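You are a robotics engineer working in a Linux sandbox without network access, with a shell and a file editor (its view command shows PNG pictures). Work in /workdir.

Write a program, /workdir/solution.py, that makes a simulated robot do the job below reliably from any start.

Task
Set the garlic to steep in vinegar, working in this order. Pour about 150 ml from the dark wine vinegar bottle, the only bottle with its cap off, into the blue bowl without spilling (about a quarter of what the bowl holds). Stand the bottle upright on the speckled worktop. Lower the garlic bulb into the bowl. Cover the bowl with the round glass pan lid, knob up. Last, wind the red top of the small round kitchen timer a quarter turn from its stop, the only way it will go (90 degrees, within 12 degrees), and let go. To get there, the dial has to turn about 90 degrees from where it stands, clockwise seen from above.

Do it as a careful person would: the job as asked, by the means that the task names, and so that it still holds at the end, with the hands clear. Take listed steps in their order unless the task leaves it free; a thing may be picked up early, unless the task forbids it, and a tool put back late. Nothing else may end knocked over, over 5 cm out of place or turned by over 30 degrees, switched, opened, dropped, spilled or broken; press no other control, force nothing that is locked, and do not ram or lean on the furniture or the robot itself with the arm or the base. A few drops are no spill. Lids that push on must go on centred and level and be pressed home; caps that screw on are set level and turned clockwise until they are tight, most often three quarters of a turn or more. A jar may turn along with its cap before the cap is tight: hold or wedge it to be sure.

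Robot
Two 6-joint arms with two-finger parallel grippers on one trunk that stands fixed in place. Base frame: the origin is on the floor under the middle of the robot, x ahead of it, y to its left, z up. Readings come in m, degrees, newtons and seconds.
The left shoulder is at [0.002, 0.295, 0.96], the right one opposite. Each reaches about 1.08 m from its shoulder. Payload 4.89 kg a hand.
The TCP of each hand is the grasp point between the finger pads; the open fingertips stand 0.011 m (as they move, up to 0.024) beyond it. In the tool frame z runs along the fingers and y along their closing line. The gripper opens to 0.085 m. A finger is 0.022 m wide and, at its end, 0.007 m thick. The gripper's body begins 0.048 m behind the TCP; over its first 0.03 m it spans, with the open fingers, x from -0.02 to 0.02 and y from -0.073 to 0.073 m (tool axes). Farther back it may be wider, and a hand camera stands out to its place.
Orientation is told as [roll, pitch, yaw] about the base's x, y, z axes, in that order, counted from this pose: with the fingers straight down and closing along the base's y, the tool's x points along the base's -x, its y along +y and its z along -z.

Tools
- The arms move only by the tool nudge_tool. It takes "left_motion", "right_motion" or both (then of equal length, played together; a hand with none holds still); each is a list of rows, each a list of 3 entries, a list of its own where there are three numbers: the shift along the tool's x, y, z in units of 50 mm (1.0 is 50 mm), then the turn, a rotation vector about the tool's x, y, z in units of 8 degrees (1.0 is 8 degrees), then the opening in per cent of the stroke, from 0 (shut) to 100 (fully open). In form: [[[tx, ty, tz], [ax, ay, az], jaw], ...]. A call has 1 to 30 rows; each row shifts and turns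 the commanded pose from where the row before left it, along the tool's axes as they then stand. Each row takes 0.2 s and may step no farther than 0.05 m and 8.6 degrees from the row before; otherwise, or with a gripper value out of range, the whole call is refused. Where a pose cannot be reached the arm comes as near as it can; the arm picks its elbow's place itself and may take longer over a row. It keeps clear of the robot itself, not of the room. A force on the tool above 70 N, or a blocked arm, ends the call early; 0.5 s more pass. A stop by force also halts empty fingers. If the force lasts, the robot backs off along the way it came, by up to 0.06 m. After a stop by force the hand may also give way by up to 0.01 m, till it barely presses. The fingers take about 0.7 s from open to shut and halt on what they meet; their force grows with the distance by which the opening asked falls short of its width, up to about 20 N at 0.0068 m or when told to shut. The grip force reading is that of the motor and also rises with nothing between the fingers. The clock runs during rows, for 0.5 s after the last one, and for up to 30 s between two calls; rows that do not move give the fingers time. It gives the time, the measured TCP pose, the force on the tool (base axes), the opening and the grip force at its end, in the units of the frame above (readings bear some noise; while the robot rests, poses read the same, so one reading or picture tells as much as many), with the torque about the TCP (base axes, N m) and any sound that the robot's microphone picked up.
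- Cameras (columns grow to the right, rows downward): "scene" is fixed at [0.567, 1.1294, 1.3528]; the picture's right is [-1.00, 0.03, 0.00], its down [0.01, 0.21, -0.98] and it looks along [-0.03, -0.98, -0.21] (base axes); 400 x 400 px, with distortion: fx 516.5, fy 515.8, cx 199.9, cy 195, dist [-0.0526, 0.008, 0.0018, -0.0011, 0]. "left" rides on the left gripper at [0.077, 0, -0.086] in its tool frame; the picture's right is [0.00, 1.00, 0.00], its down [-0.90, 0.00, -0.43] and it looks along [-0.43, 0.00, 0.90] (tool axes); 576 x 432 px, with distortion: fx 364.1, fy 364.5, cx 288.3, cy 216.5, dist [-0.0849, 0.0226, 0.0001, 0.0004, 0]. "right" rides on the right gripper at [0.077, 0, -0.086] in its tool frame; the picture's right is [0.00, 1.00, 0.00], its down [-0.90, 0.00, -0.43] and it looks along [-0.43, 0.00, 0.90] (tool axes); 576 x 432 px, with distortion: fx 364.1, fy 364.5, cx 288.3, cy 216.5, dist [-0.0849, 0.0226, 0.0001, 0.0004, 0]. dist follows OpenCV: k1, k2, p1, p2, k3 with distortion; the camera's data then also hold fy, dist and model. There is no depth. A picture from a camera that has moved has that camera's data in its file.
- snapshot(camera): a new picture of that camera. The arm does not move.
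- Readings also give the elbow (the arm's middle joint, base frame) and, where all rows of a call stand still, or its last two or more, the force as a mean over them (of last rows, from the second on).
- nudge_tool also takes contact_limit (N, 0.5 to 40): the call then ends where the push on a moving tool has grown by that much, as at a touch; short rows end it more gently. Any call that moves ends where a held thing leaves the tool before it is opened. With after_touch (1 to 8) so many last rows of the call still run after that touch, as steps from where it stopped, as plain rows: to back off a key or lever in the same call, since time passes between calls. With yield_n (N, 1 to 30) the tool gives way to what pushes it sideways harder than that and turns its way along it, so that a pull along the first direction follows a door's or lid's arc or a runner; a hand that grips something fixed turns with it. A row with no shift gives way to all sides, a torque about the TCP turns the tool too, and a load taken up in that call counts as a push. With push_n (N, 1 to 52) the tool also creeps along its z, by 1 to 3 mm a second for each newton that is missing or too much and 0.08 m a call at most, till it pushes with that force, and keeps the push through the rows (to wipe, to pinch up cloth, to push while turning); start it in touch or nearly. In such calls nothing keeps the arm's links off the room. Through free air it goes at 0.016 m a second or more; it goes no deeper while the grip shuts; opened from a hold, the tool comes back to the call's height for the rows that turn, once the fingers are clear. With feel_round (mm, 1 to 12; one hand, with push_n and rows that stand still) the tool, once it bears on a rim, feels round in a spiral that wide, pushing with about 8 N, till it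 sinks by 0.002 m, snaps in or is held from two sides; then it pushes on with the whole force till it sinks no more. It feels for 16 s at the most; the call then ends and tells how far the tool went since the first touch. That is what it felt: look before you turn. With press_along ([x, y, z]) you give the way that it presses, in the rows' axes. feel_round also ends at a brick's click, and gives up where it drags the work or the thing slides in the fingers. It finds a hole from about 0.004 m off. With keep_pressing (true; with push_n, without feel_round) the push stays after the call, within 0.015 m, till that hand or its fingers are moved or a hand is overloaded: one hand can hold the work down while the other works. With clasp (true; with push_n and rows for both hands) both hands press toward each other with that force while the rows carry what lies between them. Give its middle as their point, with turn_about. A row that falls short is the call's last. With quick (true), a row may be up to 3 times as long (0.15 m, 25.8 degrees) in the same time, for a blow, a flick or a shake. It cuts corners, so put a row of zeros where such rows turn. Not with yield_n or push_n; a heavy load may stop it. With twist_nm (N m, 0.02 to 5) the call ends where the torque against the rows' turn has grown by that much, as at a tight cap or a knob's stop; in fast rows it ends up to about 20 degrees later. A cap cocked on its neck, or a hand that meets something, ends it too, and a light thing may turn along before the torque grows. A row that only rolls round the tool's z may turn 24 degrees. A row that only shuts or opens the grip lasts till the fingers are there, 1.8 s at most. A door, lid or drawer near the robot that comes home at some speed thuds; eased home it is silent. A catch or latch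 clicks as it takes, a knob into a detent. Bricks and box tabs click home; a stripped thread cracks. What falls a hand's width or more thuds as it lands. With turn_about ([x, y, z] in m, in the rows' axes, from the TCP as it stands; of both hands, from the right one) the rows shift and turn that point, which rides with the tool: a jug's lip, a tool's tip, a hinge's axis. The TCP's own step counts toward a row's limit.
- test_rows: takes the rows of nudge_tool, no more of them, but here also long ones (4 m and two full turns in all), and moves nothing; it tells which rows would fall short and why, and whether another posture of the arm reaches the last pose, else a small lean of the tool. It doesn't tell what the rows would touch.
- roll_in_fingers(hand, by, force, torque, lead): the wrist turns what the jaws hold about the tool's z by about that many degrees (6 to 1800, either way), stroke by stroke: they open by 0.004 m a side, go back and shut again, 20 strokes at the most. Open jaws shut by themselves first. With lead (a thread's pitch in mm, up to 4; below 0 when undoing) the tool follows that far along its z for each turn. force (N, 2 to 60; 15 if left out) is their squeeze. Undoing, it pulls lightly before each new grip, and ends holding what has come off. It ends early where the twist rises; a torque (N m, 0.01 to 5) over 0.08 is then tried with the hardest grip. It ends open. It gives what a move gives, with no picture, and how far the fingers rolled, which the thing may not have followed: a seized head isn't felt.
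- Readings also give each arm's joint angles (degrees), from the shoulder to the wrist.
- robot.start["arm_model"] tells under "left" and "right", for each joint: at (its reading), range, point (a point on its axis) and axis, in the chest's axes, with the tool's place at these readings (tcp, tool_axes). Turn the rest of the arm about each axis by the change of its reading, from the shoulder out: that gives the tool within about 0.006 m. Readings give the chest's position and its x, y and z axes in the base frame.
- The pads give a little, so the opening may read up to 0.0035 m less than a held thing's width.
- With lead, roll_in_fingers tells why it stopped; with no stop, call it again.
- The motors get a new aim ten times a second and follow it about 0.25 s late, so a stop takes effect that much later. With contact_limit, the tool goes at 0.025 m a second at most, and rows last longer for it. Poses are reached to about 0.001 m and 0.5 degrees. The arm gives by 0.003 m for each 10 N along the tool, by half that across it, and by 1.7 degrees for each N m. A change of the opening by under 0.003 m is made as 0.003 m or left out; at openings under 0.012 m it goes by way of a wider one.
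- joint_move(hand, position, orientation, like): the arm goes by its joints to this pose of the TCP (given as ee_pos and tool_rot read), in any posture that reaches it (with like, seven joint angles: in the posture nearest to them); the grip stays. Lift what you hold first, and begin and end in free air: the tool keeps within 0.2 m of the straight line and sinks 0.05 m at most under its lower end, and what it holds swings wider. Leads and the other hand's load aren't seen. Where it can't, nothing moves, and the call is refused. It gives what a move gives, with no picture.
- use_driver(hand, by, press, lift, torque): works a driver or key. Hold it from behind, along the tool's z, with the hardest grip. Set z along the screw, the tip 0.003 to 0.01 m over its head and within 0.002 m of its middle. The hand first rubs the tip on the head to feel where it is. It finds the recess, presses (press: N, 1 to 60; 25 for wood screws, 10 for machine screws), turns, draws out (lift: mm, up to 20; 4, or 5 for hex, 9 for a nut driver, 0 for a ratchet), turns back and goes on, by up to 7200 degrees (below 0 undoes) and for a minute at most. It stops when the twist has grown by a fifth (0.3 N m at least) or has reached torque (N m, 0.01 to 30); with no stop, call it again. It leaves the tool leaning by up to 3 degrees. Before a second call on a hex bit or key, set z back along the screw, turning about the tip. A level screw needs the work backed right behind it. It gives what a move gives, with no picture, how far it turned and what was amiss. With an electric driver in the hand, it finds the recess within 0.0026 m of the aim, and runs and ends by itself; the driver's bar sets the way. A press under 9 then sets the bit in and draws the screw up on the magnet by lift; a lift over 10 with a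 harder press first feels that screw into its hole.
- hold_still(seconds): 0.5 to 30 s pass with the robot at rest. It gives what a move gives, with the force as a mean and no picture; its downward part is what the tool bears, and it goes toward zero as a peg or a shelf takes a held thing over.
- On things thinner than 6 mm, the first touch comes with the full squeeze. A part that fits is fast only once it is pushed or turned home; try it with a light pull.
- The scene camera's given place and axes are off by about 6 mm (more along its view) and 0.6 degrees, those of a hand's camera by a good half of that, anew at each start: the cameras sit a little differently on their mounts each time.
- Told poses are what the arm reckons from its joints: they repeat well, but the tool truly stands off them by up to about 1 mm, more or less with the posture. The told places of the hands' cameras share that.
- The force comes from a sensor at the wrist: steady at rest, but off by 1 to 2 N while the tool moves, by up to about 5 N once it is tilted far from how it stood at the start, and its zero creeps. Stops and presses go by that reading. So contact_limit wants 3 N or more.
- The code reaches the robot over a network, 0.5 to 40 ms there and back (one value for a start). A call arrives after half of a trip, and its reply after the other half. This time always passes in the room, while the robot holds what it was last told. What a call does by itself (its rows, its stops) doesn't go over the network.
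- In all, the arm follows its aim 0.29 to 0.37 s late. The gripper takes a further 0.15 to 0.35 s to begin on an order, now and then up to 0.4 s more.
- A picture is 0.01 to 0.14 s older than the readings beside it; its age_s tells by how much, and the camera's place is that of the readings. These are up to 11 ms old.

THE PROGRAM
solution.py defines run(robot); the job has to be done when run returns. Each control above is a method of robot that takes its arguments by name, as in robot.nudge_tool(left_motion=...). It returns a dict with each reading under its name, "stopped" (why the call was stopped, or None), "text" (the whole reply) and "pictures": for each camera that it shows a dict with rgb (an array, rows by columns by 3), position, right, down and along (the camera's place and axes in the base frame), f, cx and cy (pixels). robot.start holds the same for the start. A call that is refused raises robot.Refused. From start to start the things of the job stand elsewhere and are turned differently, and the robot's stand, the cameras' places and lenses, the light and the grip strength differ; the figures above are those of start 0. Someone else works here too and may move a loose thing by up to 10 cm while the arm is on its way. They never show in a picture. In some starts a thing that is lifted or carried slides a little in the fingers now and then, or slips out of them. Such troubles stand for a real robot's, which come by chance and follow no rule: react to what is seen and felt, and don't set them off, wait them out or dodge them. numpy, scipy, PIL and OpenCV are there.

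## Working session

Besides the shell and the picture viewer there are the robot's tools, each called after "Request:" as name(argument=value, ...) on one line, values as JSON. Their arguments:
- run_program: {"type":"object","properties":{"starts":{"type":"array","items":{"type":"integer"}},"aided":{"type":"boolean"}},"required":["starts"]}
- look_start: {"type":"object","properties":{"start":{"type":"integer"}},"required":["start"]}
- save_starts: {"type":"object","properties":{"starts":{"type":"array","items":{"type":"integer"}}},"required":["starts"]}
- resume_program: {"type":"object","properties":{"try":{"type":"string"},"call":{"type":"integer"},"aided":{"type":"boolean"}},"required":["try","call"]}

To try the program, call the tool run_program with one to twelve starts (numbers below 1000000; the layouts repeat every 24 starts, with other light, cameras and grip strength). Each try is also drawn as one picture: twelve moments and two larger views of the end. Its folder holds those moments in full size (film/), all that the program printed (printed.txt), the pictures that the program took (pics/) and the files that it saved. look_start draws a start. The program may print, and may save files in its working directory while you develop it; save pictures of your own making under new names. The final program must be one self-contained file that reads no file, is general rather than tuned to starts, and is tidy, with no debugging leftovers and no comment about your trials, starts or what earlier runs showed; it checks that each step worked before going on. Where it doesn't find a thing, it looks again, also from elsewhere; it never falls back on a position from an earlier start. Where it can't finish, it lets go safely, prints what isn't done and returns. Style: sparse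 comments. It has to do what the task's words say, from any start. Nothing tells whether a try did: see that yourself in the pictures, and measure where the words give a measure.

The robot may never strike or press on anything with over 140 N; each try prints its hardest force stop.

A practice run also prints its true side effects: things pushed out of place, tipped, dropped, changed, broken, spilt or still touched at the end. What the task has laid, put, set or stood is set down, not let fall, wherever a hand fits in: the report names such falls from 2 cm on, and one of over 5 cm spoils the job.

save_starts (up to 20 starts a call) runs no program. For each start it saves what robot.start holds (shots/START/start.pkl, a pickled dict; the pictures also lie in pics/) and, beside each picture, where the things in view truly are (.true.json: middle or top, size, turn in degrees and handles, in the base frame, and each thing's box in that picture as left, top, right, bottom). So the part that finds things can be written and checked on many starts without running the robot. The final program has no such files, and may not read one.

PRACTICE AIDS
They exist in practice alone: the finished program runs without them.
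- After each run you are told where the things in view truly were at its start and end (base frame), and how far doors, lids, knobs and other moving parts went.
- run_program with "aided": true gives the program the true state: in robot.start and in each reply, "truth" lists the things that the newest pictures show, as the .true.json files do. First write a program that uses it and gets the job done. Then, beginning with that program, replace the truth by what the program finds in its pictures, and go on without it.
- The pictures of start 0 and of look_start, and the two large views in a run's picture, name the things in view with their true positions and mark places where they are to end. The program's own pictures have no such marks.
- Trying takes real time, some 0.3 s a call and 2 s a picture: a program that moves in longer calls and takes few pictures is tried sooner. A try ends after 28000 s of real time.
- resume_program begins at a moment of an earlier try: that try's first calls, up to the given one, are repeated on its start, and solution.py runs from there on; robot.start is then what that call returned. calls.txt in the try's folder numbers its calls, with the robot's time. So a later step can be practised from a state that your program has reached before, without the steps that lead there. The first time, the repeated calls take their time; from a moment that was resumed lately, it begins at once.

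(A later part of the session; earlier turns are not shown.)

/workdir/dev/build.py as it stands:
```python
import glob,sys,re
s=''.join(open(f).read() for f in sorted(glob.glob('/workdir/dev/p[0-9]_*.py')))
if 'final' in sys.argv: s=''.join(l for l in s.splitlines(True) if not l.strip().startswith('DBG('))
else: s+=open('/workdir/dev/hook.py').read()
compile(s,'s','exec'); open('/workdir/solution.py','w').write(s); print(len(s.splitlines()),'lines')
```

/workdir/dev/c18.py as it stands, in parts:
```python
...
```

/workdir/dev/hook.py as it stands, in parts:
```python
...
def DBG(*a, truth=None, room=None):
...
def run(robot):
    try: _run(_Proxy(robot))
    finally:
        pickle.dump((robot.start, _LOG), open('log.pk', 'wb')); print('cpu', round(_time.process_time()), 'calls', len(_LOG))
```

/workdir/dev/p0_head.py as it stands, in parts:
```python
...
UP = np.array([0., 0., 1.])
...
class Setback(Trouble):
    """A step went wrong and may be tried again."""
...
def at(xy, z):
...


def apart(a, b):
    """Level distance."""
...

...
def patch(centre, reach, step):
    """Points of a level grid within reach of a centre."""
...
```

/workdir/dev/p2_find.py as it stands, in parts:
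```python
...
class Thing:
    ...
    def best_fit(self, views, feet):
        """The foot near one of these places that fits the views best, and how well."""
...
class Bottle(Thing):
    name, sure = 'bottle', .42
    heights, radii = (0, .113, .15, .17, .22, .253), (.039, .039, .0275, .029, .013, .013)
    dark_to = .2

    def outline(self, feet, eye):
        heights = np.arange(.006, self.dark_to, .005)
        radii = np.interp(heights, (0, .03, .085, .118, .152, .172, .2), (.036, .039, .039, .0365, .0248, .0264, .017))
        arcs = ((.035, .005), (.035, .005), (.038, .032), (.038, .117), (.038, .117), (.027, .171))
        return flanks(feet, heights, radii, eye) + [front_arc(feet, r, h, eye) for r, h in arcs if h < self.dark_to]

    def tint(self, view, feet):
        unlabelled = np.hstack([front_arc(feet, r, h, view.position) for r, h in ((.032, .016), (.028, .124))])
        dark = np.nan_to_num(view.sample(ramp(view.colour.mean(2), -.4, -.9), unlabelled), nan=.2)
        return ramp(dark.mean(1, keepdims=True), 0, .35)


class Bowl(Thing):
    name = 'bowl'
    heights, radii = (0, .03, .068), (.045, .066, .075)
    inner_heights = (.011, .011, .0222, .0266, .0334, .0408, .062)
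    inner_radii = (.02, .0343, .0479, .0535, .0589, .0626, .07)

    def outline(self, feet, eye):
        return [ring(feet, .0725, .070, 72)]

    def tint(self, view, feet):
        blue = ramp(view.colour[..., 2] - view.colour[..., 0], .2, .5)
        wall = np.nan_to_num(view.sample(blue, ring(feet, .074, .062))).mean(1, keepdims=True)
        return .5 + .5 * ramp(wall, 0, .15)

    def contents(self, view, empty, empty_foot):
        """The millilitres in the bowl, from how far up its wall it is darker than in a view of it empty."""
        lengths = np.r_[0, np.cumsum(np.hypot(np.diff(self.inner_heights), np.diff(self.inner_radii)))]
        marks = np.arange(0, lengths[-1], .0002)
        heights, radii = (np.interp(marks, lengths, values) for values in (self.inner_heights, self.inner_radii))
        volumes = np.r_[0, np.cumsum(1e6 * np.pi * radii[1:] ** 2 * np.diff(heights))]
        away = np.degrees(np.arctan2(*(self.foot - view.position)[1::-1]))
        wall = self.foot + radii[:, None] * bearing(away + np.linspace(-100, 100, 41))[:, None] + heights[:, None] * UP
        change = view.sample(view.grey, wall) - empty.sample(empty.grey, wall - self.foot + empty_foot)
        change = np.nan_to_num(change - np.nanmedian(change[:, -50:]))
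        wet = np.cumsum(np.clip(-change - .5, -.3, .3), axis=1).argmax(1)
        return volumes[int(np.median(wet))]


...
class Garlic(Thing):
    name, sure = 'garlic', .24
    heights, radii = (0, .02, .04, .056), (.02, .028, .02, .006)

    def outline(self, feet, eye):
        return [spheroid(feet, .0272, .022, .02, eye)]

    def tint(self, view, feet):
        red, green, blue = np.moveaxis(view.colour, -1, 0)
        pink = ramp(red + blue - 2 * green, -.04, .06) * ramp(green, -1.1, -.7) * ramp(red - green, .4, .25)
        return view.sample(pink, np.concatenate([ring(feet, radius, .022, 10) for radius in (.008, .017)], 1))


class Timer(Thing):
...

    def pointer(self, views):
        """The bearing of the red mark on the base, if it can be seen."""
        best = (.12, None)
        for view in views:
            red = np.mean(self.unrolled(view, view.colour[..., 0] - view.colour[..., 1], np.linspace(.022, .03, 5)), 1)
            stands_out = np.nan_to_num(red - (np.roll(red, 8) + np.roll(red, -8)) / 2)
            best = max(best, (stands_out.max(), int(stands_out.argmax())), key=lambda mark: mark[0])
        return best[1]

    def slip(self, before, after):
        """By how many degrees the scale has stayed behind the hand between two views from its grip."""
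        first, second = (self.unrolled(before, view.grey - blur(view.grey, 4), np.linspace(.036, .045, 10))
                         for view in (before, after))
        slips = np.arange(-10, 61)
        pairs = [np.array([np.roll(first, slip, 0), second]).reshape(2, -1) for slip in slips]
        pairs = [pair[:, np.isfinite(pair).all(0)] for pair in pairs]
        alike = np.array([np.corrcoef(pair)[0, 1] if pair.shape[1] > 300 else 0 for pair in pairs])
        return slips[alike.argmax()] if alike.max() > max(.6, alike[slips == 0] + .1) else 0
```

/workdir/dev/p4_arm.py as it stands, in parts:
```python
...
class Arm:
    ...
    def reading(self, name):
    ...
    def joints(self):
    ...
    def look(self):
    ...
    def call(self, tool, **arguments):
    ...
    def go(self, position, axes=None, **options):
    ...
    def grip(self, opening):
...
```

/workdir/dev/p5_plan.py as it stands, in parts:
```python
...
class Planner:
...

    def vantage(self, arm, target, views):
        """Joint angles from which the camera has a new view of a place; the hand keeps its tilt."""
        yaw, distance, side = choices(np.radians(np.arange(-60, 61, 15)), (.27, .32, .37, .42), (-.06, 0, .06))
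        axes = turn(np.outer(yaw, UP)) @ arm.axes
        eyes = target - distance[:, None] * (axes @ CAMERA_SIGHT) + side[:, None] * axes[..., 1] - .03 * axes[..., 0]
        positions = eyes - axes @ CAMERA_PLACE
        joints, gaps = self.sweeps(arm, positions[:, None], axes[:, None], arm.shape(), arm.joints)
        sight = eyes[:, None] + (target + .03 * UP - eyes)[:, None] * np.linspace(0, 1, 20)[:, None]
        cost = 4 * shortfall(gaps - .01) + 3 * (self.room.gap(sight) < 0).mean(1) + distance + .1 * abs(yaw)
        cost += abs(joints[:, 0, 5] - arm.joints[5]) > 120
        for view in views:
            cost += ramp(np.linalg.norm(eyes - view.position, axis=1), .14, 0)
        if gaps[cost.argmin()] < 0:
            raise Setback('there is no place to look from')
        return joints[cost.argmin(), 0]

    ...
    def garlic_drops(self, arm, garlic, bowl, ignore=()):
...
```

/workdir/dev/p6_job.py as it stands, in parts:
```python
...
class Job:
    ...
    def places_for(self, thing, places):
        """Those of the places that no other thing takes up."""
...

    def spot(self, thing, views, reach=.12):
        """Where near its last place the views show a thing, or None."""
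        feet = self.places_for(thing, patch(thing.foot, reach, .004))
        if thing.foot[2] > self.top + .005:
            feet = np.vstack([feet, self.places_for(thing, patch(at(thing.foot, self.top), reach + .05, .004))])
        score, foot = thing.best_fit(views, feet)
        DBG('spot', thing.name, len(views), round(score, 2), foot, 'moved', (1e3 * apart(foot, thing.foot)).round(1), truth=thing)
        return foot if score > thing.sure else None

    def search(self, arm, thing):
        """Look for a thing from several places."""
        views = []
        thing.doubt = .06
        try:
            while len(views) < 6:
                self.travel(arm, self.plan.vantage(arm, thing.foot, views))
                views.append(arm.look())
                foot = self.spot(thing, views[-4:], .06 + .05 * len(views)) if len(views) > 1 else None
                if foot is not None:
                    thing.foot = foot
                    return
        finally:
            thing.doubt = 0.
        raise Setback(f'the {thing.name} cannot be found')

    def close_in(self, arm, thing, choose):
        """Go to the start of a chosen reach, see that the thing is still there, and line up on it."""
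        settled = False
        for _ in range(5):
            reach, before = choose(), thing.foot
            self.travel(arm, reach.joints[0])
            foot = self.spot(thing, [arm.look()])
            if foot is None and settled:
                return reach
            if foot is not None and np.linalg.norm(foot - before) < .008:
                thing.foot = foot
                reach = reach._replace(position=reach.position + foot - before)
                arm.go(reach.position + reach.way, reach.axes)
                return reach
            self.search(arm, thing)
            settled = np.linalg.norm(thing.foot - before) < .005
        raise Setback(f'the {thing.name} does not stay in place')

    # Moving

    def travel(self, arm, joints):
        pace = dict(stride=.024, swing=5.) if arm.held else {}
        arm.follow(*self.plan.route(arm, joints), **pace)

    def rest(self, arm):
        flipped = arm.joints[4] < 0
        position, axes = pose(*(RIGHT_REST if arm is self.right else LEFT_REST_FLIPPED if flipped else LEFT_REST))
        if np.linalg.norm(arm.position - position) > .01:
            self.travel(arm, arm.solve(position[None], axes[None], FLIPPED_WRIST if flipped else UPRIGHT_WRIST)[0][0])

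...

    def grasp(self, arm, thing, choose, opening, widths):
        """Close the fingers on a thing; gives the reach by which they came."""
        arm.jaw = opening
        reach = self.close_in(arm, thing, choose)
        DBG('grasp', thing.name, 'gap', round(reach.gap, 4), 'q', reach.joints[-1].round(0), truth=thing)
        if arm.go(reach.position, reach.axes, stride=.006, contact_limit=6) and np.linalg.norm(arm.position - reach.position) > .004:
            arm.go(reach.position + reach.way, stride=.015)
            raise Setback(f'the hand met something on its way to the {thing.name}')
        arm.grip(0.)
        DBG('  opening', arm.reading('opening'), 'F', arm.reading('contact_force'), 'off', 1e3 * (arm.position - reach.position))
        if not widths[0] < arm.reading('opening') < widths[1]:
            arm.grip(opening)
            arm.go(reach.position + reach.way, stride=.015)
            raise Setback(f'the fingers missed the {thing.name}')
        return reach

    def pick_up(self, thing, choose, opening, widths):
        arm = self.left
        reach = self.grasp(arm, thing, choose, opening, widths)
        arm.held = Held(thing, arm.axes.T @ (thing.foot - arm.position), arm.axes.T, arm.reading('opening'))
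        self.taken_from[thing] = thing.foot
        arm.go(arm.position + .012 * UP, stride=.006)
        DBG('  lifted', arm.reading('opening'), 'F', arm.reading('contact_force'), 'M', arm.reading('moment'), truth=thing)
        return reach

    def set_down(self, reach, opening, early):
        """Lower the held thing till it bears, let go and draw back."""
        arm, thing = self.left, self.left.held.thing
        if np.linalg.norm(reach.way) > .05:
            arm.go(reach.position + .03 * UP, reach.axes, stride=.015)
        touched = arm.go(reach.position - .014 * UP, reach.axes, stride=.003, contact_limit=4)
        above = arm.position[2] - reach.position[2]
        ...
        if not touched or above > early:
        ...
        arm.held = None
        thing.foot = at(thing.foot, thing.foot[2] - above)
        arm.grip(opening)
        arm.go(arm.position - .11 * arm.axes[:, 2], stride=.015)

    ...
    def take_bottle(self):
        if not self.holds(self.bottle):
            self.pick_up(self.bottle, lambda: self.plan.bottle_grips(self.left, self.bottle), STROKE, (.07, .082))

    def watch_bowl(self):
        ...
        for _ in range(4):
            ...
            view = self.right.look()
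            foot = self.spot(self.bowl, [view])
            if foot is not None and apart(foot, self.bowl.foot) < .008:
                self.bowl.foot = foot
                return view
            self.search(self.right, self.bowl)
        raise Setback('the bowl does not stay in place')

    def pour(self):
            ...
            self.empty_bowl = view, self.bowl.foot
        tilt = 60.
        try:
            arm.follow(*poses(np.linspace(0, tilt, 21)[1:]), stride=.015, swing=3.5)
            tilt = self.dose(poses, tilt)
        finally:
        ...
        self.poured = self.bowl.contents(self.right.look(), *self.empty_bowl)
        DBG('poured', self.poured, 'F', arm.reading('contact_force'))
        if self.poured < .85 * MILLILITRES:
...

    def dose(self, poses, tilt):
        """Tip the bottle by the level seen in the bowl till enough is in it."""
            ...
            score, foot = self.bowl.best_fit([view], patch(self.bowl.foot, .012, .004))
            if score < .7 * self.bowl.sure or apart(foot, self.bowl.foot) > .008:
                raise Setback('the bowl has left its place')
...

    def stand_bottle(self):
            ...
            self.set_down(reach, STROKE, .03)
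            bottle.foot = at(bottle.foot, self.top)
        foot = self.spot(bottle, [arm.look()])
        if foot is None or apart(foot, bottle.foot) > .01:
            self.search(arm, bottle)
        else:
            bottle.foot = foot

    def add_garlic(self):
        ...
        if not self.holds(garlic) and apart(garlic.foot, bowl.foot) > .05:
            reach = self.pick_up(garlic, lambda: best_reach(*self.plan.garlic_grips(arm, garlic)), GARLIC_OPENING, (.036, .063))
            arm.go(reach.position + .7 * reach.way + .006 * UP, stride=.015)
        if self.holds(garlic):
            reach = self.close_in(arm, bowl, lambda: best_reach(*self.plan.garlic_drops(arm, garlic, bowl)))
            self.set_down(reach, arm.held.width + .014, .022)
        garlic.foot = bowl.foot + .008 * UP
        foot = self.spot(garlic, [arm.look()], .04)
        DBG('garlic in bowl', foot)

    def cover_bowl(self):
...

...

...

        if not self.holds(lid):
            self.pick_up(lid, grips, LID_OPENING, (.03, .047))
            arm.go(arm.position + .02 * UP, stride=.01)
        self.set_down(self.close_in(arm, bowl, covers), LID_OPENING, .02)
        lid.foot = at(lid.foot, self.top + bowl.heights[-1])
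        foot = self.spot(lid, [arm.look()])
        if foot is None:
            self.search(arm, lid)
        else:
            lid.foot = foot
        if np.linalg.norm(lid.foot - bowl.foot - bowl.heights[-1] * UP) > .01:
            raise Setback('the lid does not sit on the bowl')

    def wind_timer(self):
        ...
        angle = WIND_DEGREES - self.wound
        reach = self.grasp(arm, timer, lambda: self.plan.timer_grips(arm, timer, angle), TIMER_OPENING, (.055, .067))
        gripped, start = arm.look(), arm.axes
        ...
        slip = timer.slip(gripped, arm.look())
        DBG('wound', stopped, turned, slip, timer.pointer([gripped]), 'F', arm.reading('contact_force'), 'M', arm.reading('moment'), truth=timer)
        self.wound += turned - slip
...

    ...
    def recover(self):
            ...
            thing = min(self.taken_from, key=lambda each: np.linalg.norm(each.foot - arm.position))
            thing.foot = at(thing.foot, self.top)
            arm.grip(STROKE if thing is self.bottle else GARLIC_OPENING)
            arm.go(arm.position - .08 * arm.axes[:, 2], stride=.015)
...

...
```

```bash
cd /workdir/dev; python3 - <<'E'
def sub(f,a,b,n=1):
    s=open(f).read(); assert s.count(a)>=1,(f,a); open(f,'w').write(s.replace(a,b))
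sub('p2_find.py',"name, sure = 'bottle', .42","name, sure = 'bottle', .45")
sub('p2_find.py',"name, sure = 'garlic', .24","name, sure = 'garlic', .28")
sub('p2_find.py',"""    inner_heights = (.011, .011, .0222, .0266, .0334, .0408, .062)
    inner_radii = (.02, .0343, .0479, .0535, .0589, .0626, .07)""","""    inner_heights = (.008, .008, .0144, .0221, .0294, .034, .0408, .062)
    inner_radii = (.02, .032, .0391, .0473, .0541, .0578, .0626, .07)""")
s=open('p2_find.py').read()
a=s.index('    def pointer(self'); b=s.index('    def slip(self')
open('p2_find.py','w').write(s[:a]+s[b:])
sub('p5_plan.py',"""    def vantage(self, arm, target, views):
        \"\"\"Joint angles from which the camera has a new view of a place; the hand keeps its tilt.\"\"\"
""","""    def vantage(self, arm, thing, views):
        \"\"\"Joint angles from which the camera has a new view of a thing; the hand keeps its tilt.\"\"\"
        target = thing.foot + .4 * thing.heights[-1] * UP
""")
sub('p5_plan.py',"(target + .03 * UP - eyes)","(target + .01 * UP - eyes)")
sub('p6_job.py',"self.plan.vantage(arm, thing.foot, views)","self.plan.vantage(arm, thing, views)")
s=open('p6_job.py').read()
a=s.index('    def spot(self'); b=s.index('    def search(self')
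s=s[:a]+'''    def spot(self, thing, views, reach=.12):
        """Where near its last place the views show a thing, or None."""
        feet = self.places_for(thing, patch(thing.foot, reach, .004))
        if thing.foot[2] > self.top + .005:
            feet = np.vstack([feet, self.places_for(thing, patch(at(thing.foot, self.top), reach + .05, .004))])
        score, foot = thing.best_fit(views, feet)
        home_score, home = thing.best_fit(views, patch(thing.foot, .004, .002))
        DBG('spot', thing.name, len(views), round(score, 2), foot, 'moved', (1e3 * apart(foot, thing.foot)).round(1), 'home', round(home_score, 2), truth=thing)
        if home_score > max(.6 * thing.sure, .8 * score):
            return home
        return foot if score > thing.sure else None

    def in_place(self, thing, view):
        """Whether a view shows a thing at about its last place, which is then corrected."""
        foot = self.spot(thing, [view])
        if foot is None or np.linalg.norm(foot - thing.foot) > .008:
            return False
        thing.foot = foot
        return True

'''+s[b:]
a=s.index('    def close_in(self'); b=s.index('    # Moving')
s=s[:a]+'''    def close_in(self, arm, thing, choose, short):
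        """Come along a chosen reach to a distance short of its end, watching the thing and lining up on it."""
        settled = False
        for _ in range(5):
            reach, before = choose(), thing.foot
            self.travel(arm, reach.joints[0])
            length = np.linalg.norm(reach.way)
            for part in np.linspace(1, short / length, int((length - short) / .03) + 2):
                self.approach(arm, reach.position + thing.foot - before + part * reach.way, reach)
                if not self.in_place(thing, arm.look()) and not settled:
                    break
            else:
                reach = reach._replace(position=reach.position + thing.foot - before)
                self.approach(arm, reach.position + part * reach.way, reach)
                return reach
            arm.go(reach.position + reach.way, stride=.015)
            self.search(arm, thing)
            settled = np.linalg.norm(thing.foot - before) < .005
        raise Setback(f'the {thing.name} does not stay in place')

'''+s[b:]
s=s.replace('''    def rest(self, arm):''','''    def approach(self, arm, position, reach):
        """Feel forward along a reach, and back out on meeting something."""
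        if np.linalg.norm(arm.position - position) > .001:
            touched = arm.go(position, reach.axes, stride=.006, contact_limit=4)
            if touched and np.linalg.norm(arm.position - position) > .004:
                arm.go(reach.position + reach.way, stride=.015)
                raise Setback(f'the {arm.side} hand met something')

    def rest(self, arm):''')
s=s.replace('''    def grasp(self, arm, thing, choose, opening, widths):''','''    def grasp(self, arm, thing, choose, opening, widths, short):''')
s=s.replace('''reach = self.close_in(arm, thing, choose)
''','''reach = self.close_in(arm, thing, choose, short)
''')
a=s.index("        if arm.go(reach.position, reach.axes, stride=.006, contact_limit=6)"); b=s.index("        arm.grip(0.)")
s=s[:a]+"        self.approach(arm, reach.position, reach)\n"+s[b:]
s=s.replace("def pick_up(self, thing, choose, opening, widths):","def pick_up(self, thing, choose, opening, widths, short):").replace("reach = self.grasp(arm, thing, choose, opening, widths)","reach = self.grasp(arm, thing, choose, opening, widths, short)")
s=s.replace('''        if np.linalg.norm(reach.way) > .05:
            arm.go(reach.position + .03 * UP, reach.axes, stride=.015)
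''','''        if np.linalg.norm(reach.way) > .05:
            self.approach(arm, reach.position + .03 * UP, reach)
''')
s=s.replace("STROKE, (.07, .082))","STROKE, (.07, .082), .058)").replace("GARLIC_OPENING, (.036, .063))","GARLIC_OPENING, (.036, .063), .05)").replace("LID_OPENING, (.03, .047))","LID_OPENING, (.03, .047), .03)").replace("TIMER_OPENING, (.055, .067))","TIMER_OPENING, (.055, .067), .025)")
s=s.replace("self.plan.garlic_drops(arm, garlic, bowl)))","self.plan.garlic_drops(arm, garlic, bowl)), .07)").replace("self.close_in(arm, bowl, covers)","self.close_in(arm, bowl, covers, .02)")
s=s.replace('''            foot = self.spot(self.bowl, [view])
            if foot is not None and apart(foot, self.bowl.foot) < .008:
                self.bowl.foot = foot
                return view
''','''            if self.in_place(self.bowl, view):
                return view
''')
s=s.replace('''        foot = self.spot(bottle, [arm.look()])
        if foot is None or apart(foot, bottle.foot) > .01:
            self.search(arm, bottle)
        else:
            bottle.foot = foot
''','''        self.confirm(arm, bottle)
''')
s=s.replace('''    def close_in(self''','''    def confirm(self, arm, thing):
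        if not self.in_place(thing, arm.look()):
            self.search(arm, thing)

    def close_in(self''')
s=s.replace('''        garlic.foot = bowl.foot + .008 * UP
        foot = self.spot(garlic, [arm.look()], .04)
        DBG('garlic in bowl', foot)
''','''            garlic.foot = at(garlic.foot, self.top + bowl.inner_heights[0])
        self.confirm(arm, garlic)
        if apart(garlic.foot, bowl.foot) > .05:
            raise Setback('the garlic is not in the bowl')
''')
s=s.replace('''        foot = self.spot(lid, [arm.look()])
        if foot is None:
            self.search(arm, lid)
        else:
            lid.foot = foot
''','''        self.confirm(arm, lid)
        self.confirm(arm, bowl)
''')
s=s.replace("timer.pointer([gripped]), ","")
s=s.replace('''        tilt = 60.
''','''        DBG('weigh', arm.call('hold_still', seconds=1), arm.call('hold_still', seconds=4), arm.reading('contact_force'))
        tilt = 60.
        self.bottle.dark_to = .13
''')
s=s.replace('''        DBG('poured', self.poured''','''        DBG('weigh', arm.call('hold_still', seconds=1), arm.call('hold_still', seconds=4), arm.reading('contact_force'))
        DBG('poured', self.poured''')
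s=s.replace("if score < .7 * self.bowl.sure","if score < .6 * self.bowl.sure")
s=s.replace("tilt = self.dose(poses, tilt)","self.dose(poses, tilt)")
open('p6_job.py','w').write(s)
sub('hook.py',"'calls', len(_LOG))","'calls', len(_LOG), 'rss', __import__('resource').getrusage(0).ru_maxrss // 1024)")
E
python3 build.py; python3 lay.py | head -30; du -sh ../runs; df -h /workdir | tail -1
```

```text
1302 lines
 0 bottle 0.784,0.111 bowl 0.560,-0.140 lid 0.500,0.040 bulb 0.690,0.128 timer 0.422,-0.262 yaw [-165.0] tub 0.728,-0.050
 1 bottle 0.759,0.110 bowl 0.560,-0.140 lid 0.486,0.070 bulb 0.657,0.054 timer 0.423,-0.326 yaw [-25.0] tub ?
 2 bottle 0.804,0.110 bowl 0.541,-0.128 lid 0.564,0.069 bulb 0.704,0.075 timer 0.481,-0.457 yaw [-172.0] tub ?
 3 bottle 0.804,0.110 bowl 0.485,-0.145 lid 0.500,0.040 bulb 0.762,0.025 timer 0.443,-0.424 yaw [-179.0] tub ?
 4 bottle 0.804,0.110 bowl 0.560,-0.140 lid 0.545,0.063 bulb 0.709,0.118 timer 0.451,-0.305 yaw [-49.0] tub 0.728,-0.050
 5 bottle 0.720,0.119 bowl 0.560,-0.140 lid 0.477,0.051 bulb 0.762,0.025 timer 0.417,-0.380 yaw [50.0] tub ?
 6 bottle 0.804,0.110 bowl 0.571,-0.143 lid 0.467,0.063 bulb 0.762,0.025 timer 0.490,-0.305 yaw [-177.0] tub ?
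 7 bottle 0.804,0.110 bowl 0.516,-0.149 lid 0.500,0.040 bulb 0.659,0.062 timer 0.439,-0.333 yaw [54.0] tub 0.728,-0.050
 8 bottle 0.752,0.117 bowl 0.538,-0.148 lid 0.513,0.070 bulb 0.762,0.025 timer 0.412,-0.437 yaw [74.0] tub ?
 9 bottle 0.779,0.115 bowl 0.560,-0.140 lid 0.492,0.062 bulb 0.762,0.025 timer 0.479,-0.396 yaw [179.0] tub ?
10 bottle 0.854,0.060 bowl 0.640,-0.201 lid 0.562,0.013 bulb 0.721,-0.012 timer 0.477,-0.331 yaw [170.0] tub ?
11 bottle 0.804,0.110 bowl 0.560,-0.140 lid 0.531,0.068 bulb 0.762,0.025 timer 0.416,-0.419 yaw [111.0] tub ?
12 bottle 0.669,0.090 bowl 0.560,-0.140 lid 0.500,0.040 bulb 0.762,0.025 timer 0.423,-0.215 yaw [117.0] tub 0.728,-0.050
13 bottle 0.804,0.110 bowl 0.560,-0.140 lid 0.500,0.040 bulb 0.671,0.083 timer 0.488,-0.292 yaw [-98.0] tub ?
14 bottle 0.804,0.060 bowl 0.560,-0.190 lid 0.490,-0.004 bulb 0.698,0.047 timer 0.426,-0.331 yaw [-27.0] tub ?
15 bottle 0.877,0.118 bowl 0.660,-0.140 lid 0.578,0.058 bulb 0.792,0.114 timer 0.514,-0.240 yaw [-11.0] tub ?
16 bottle 0.870,0.114 bowl 0.685,-0.143 lid 0.600,0.040 bulb 0.739,0.002 timer ? tub ?
17 bottle 0.804,0.110 bowl 0.560,-0.140 lid 0.500,0.068 bulb 0.650,0.082 timer 0.427,-0.239 yaw [-20.0] tub ?
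18 bottle 0.762,0.116 bowl 0.471,-0.146 lid 0.503,0.068 bulb 0.630,-0.118 timer 0.463,-0.426 yaw [147.0] tub ?
19 bottle 0.782,0.066 bowl 0.560,-0.190 lid 0.500,-0.010 bulb 0.670,0.033 timer 0.430,-0.282 yaw [110.0] tub ?
20 bottle 0.804,0.110 bowl 0.514,-0.130 lid 0.469,0.058 bulb 0.640,0.099 timer 0.421,-0.284 yaw [-100.0] tub ?
21 bottle 0.854,0.110 bowl 0.561,-0.134 lid 0.567,0.071 bulb 0.812,0.025 timer 0.513,-0.362 yaw [-65.0] tub ?
22 bottle 0.804,0.110 bowl 0.560,-0.140 lid 0.488,0.071 bulb 0.701,0.090 timer 0.416,-0.247 yaw [-67.0] tub 0.728,-0.050
23 bottle 0.743,0.068 bowl 0.560,-0.190 lid 0.500,-0.010 bulb 0.651,0.011 timer 0.431,-0.345 yaw [29.0] tub ?
{'name': 'kitchen timer', 'centre': [0.431, -0.345, 0.962], 'size': [0.062, 0.062, 0.034], 'yaw': 29.0, 'tilt': 0, 'foot_top_z': [0.945, 0.979], 'box': [219, 205, 241, 220]} {'name': 'dial', 'centre': [0.431, -0.345, 0.993], 'moves': 'turns', 'axis': [0.0, 0.0, -1.0], 'pivot': [0.431, -0.345, 0.984], 'now': 0.0, 'shut_open': [0.0, 355.0], 'box': [219, 194, 241, 209]}
551M	../runs
/dev/vda        252G  2.1G   80G   3% /
```

```bash
cd /workdir/dev; python3 - <<'E'
def sub(f,a,b,n=1):
    s=open(f).read(); assert s.count(a)>=1,(f,a); open(f,'w').write(s.replace(a,b))
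f='p6_job.py'
sub(f,"""        thing.foot = at(thing.foot, thing.foot[2] - above)
""","""        self.settle(thing)
""")
sub(f,"""            bottle.foot = at(bottle.foot, self.top)
""","")
sub(f,"""            garlic.foot = at(garlic.foot, self.top + bowl.inner_heights[0])
""","")
sub(f,"""        lid.foot = at(lid.foot, self.top + bowl.heights[-1])
""","")
sub(f,"""            thing.foot = at(thing.foot, self.top)
""","""            self.settle(thing)
""")
sub(f,"""    def set_down(self""","""    def settle(self, thing):
        \"\"\"Expect a thing that has left the hand on what lies under it.\"\"\"
        on_bowl = {self.garlic: self.bowl.inner_heights[0], self.lid: self.bowl.heights[-1]}.get(thing, 0)
        thing.foot = at(thing.foot, self.top + on_bowl * (apart(thing.foot, self.bowl.foot) < .07))

    def set_down(self""")
E
python3 build.py
```

```text
1304 lines
```

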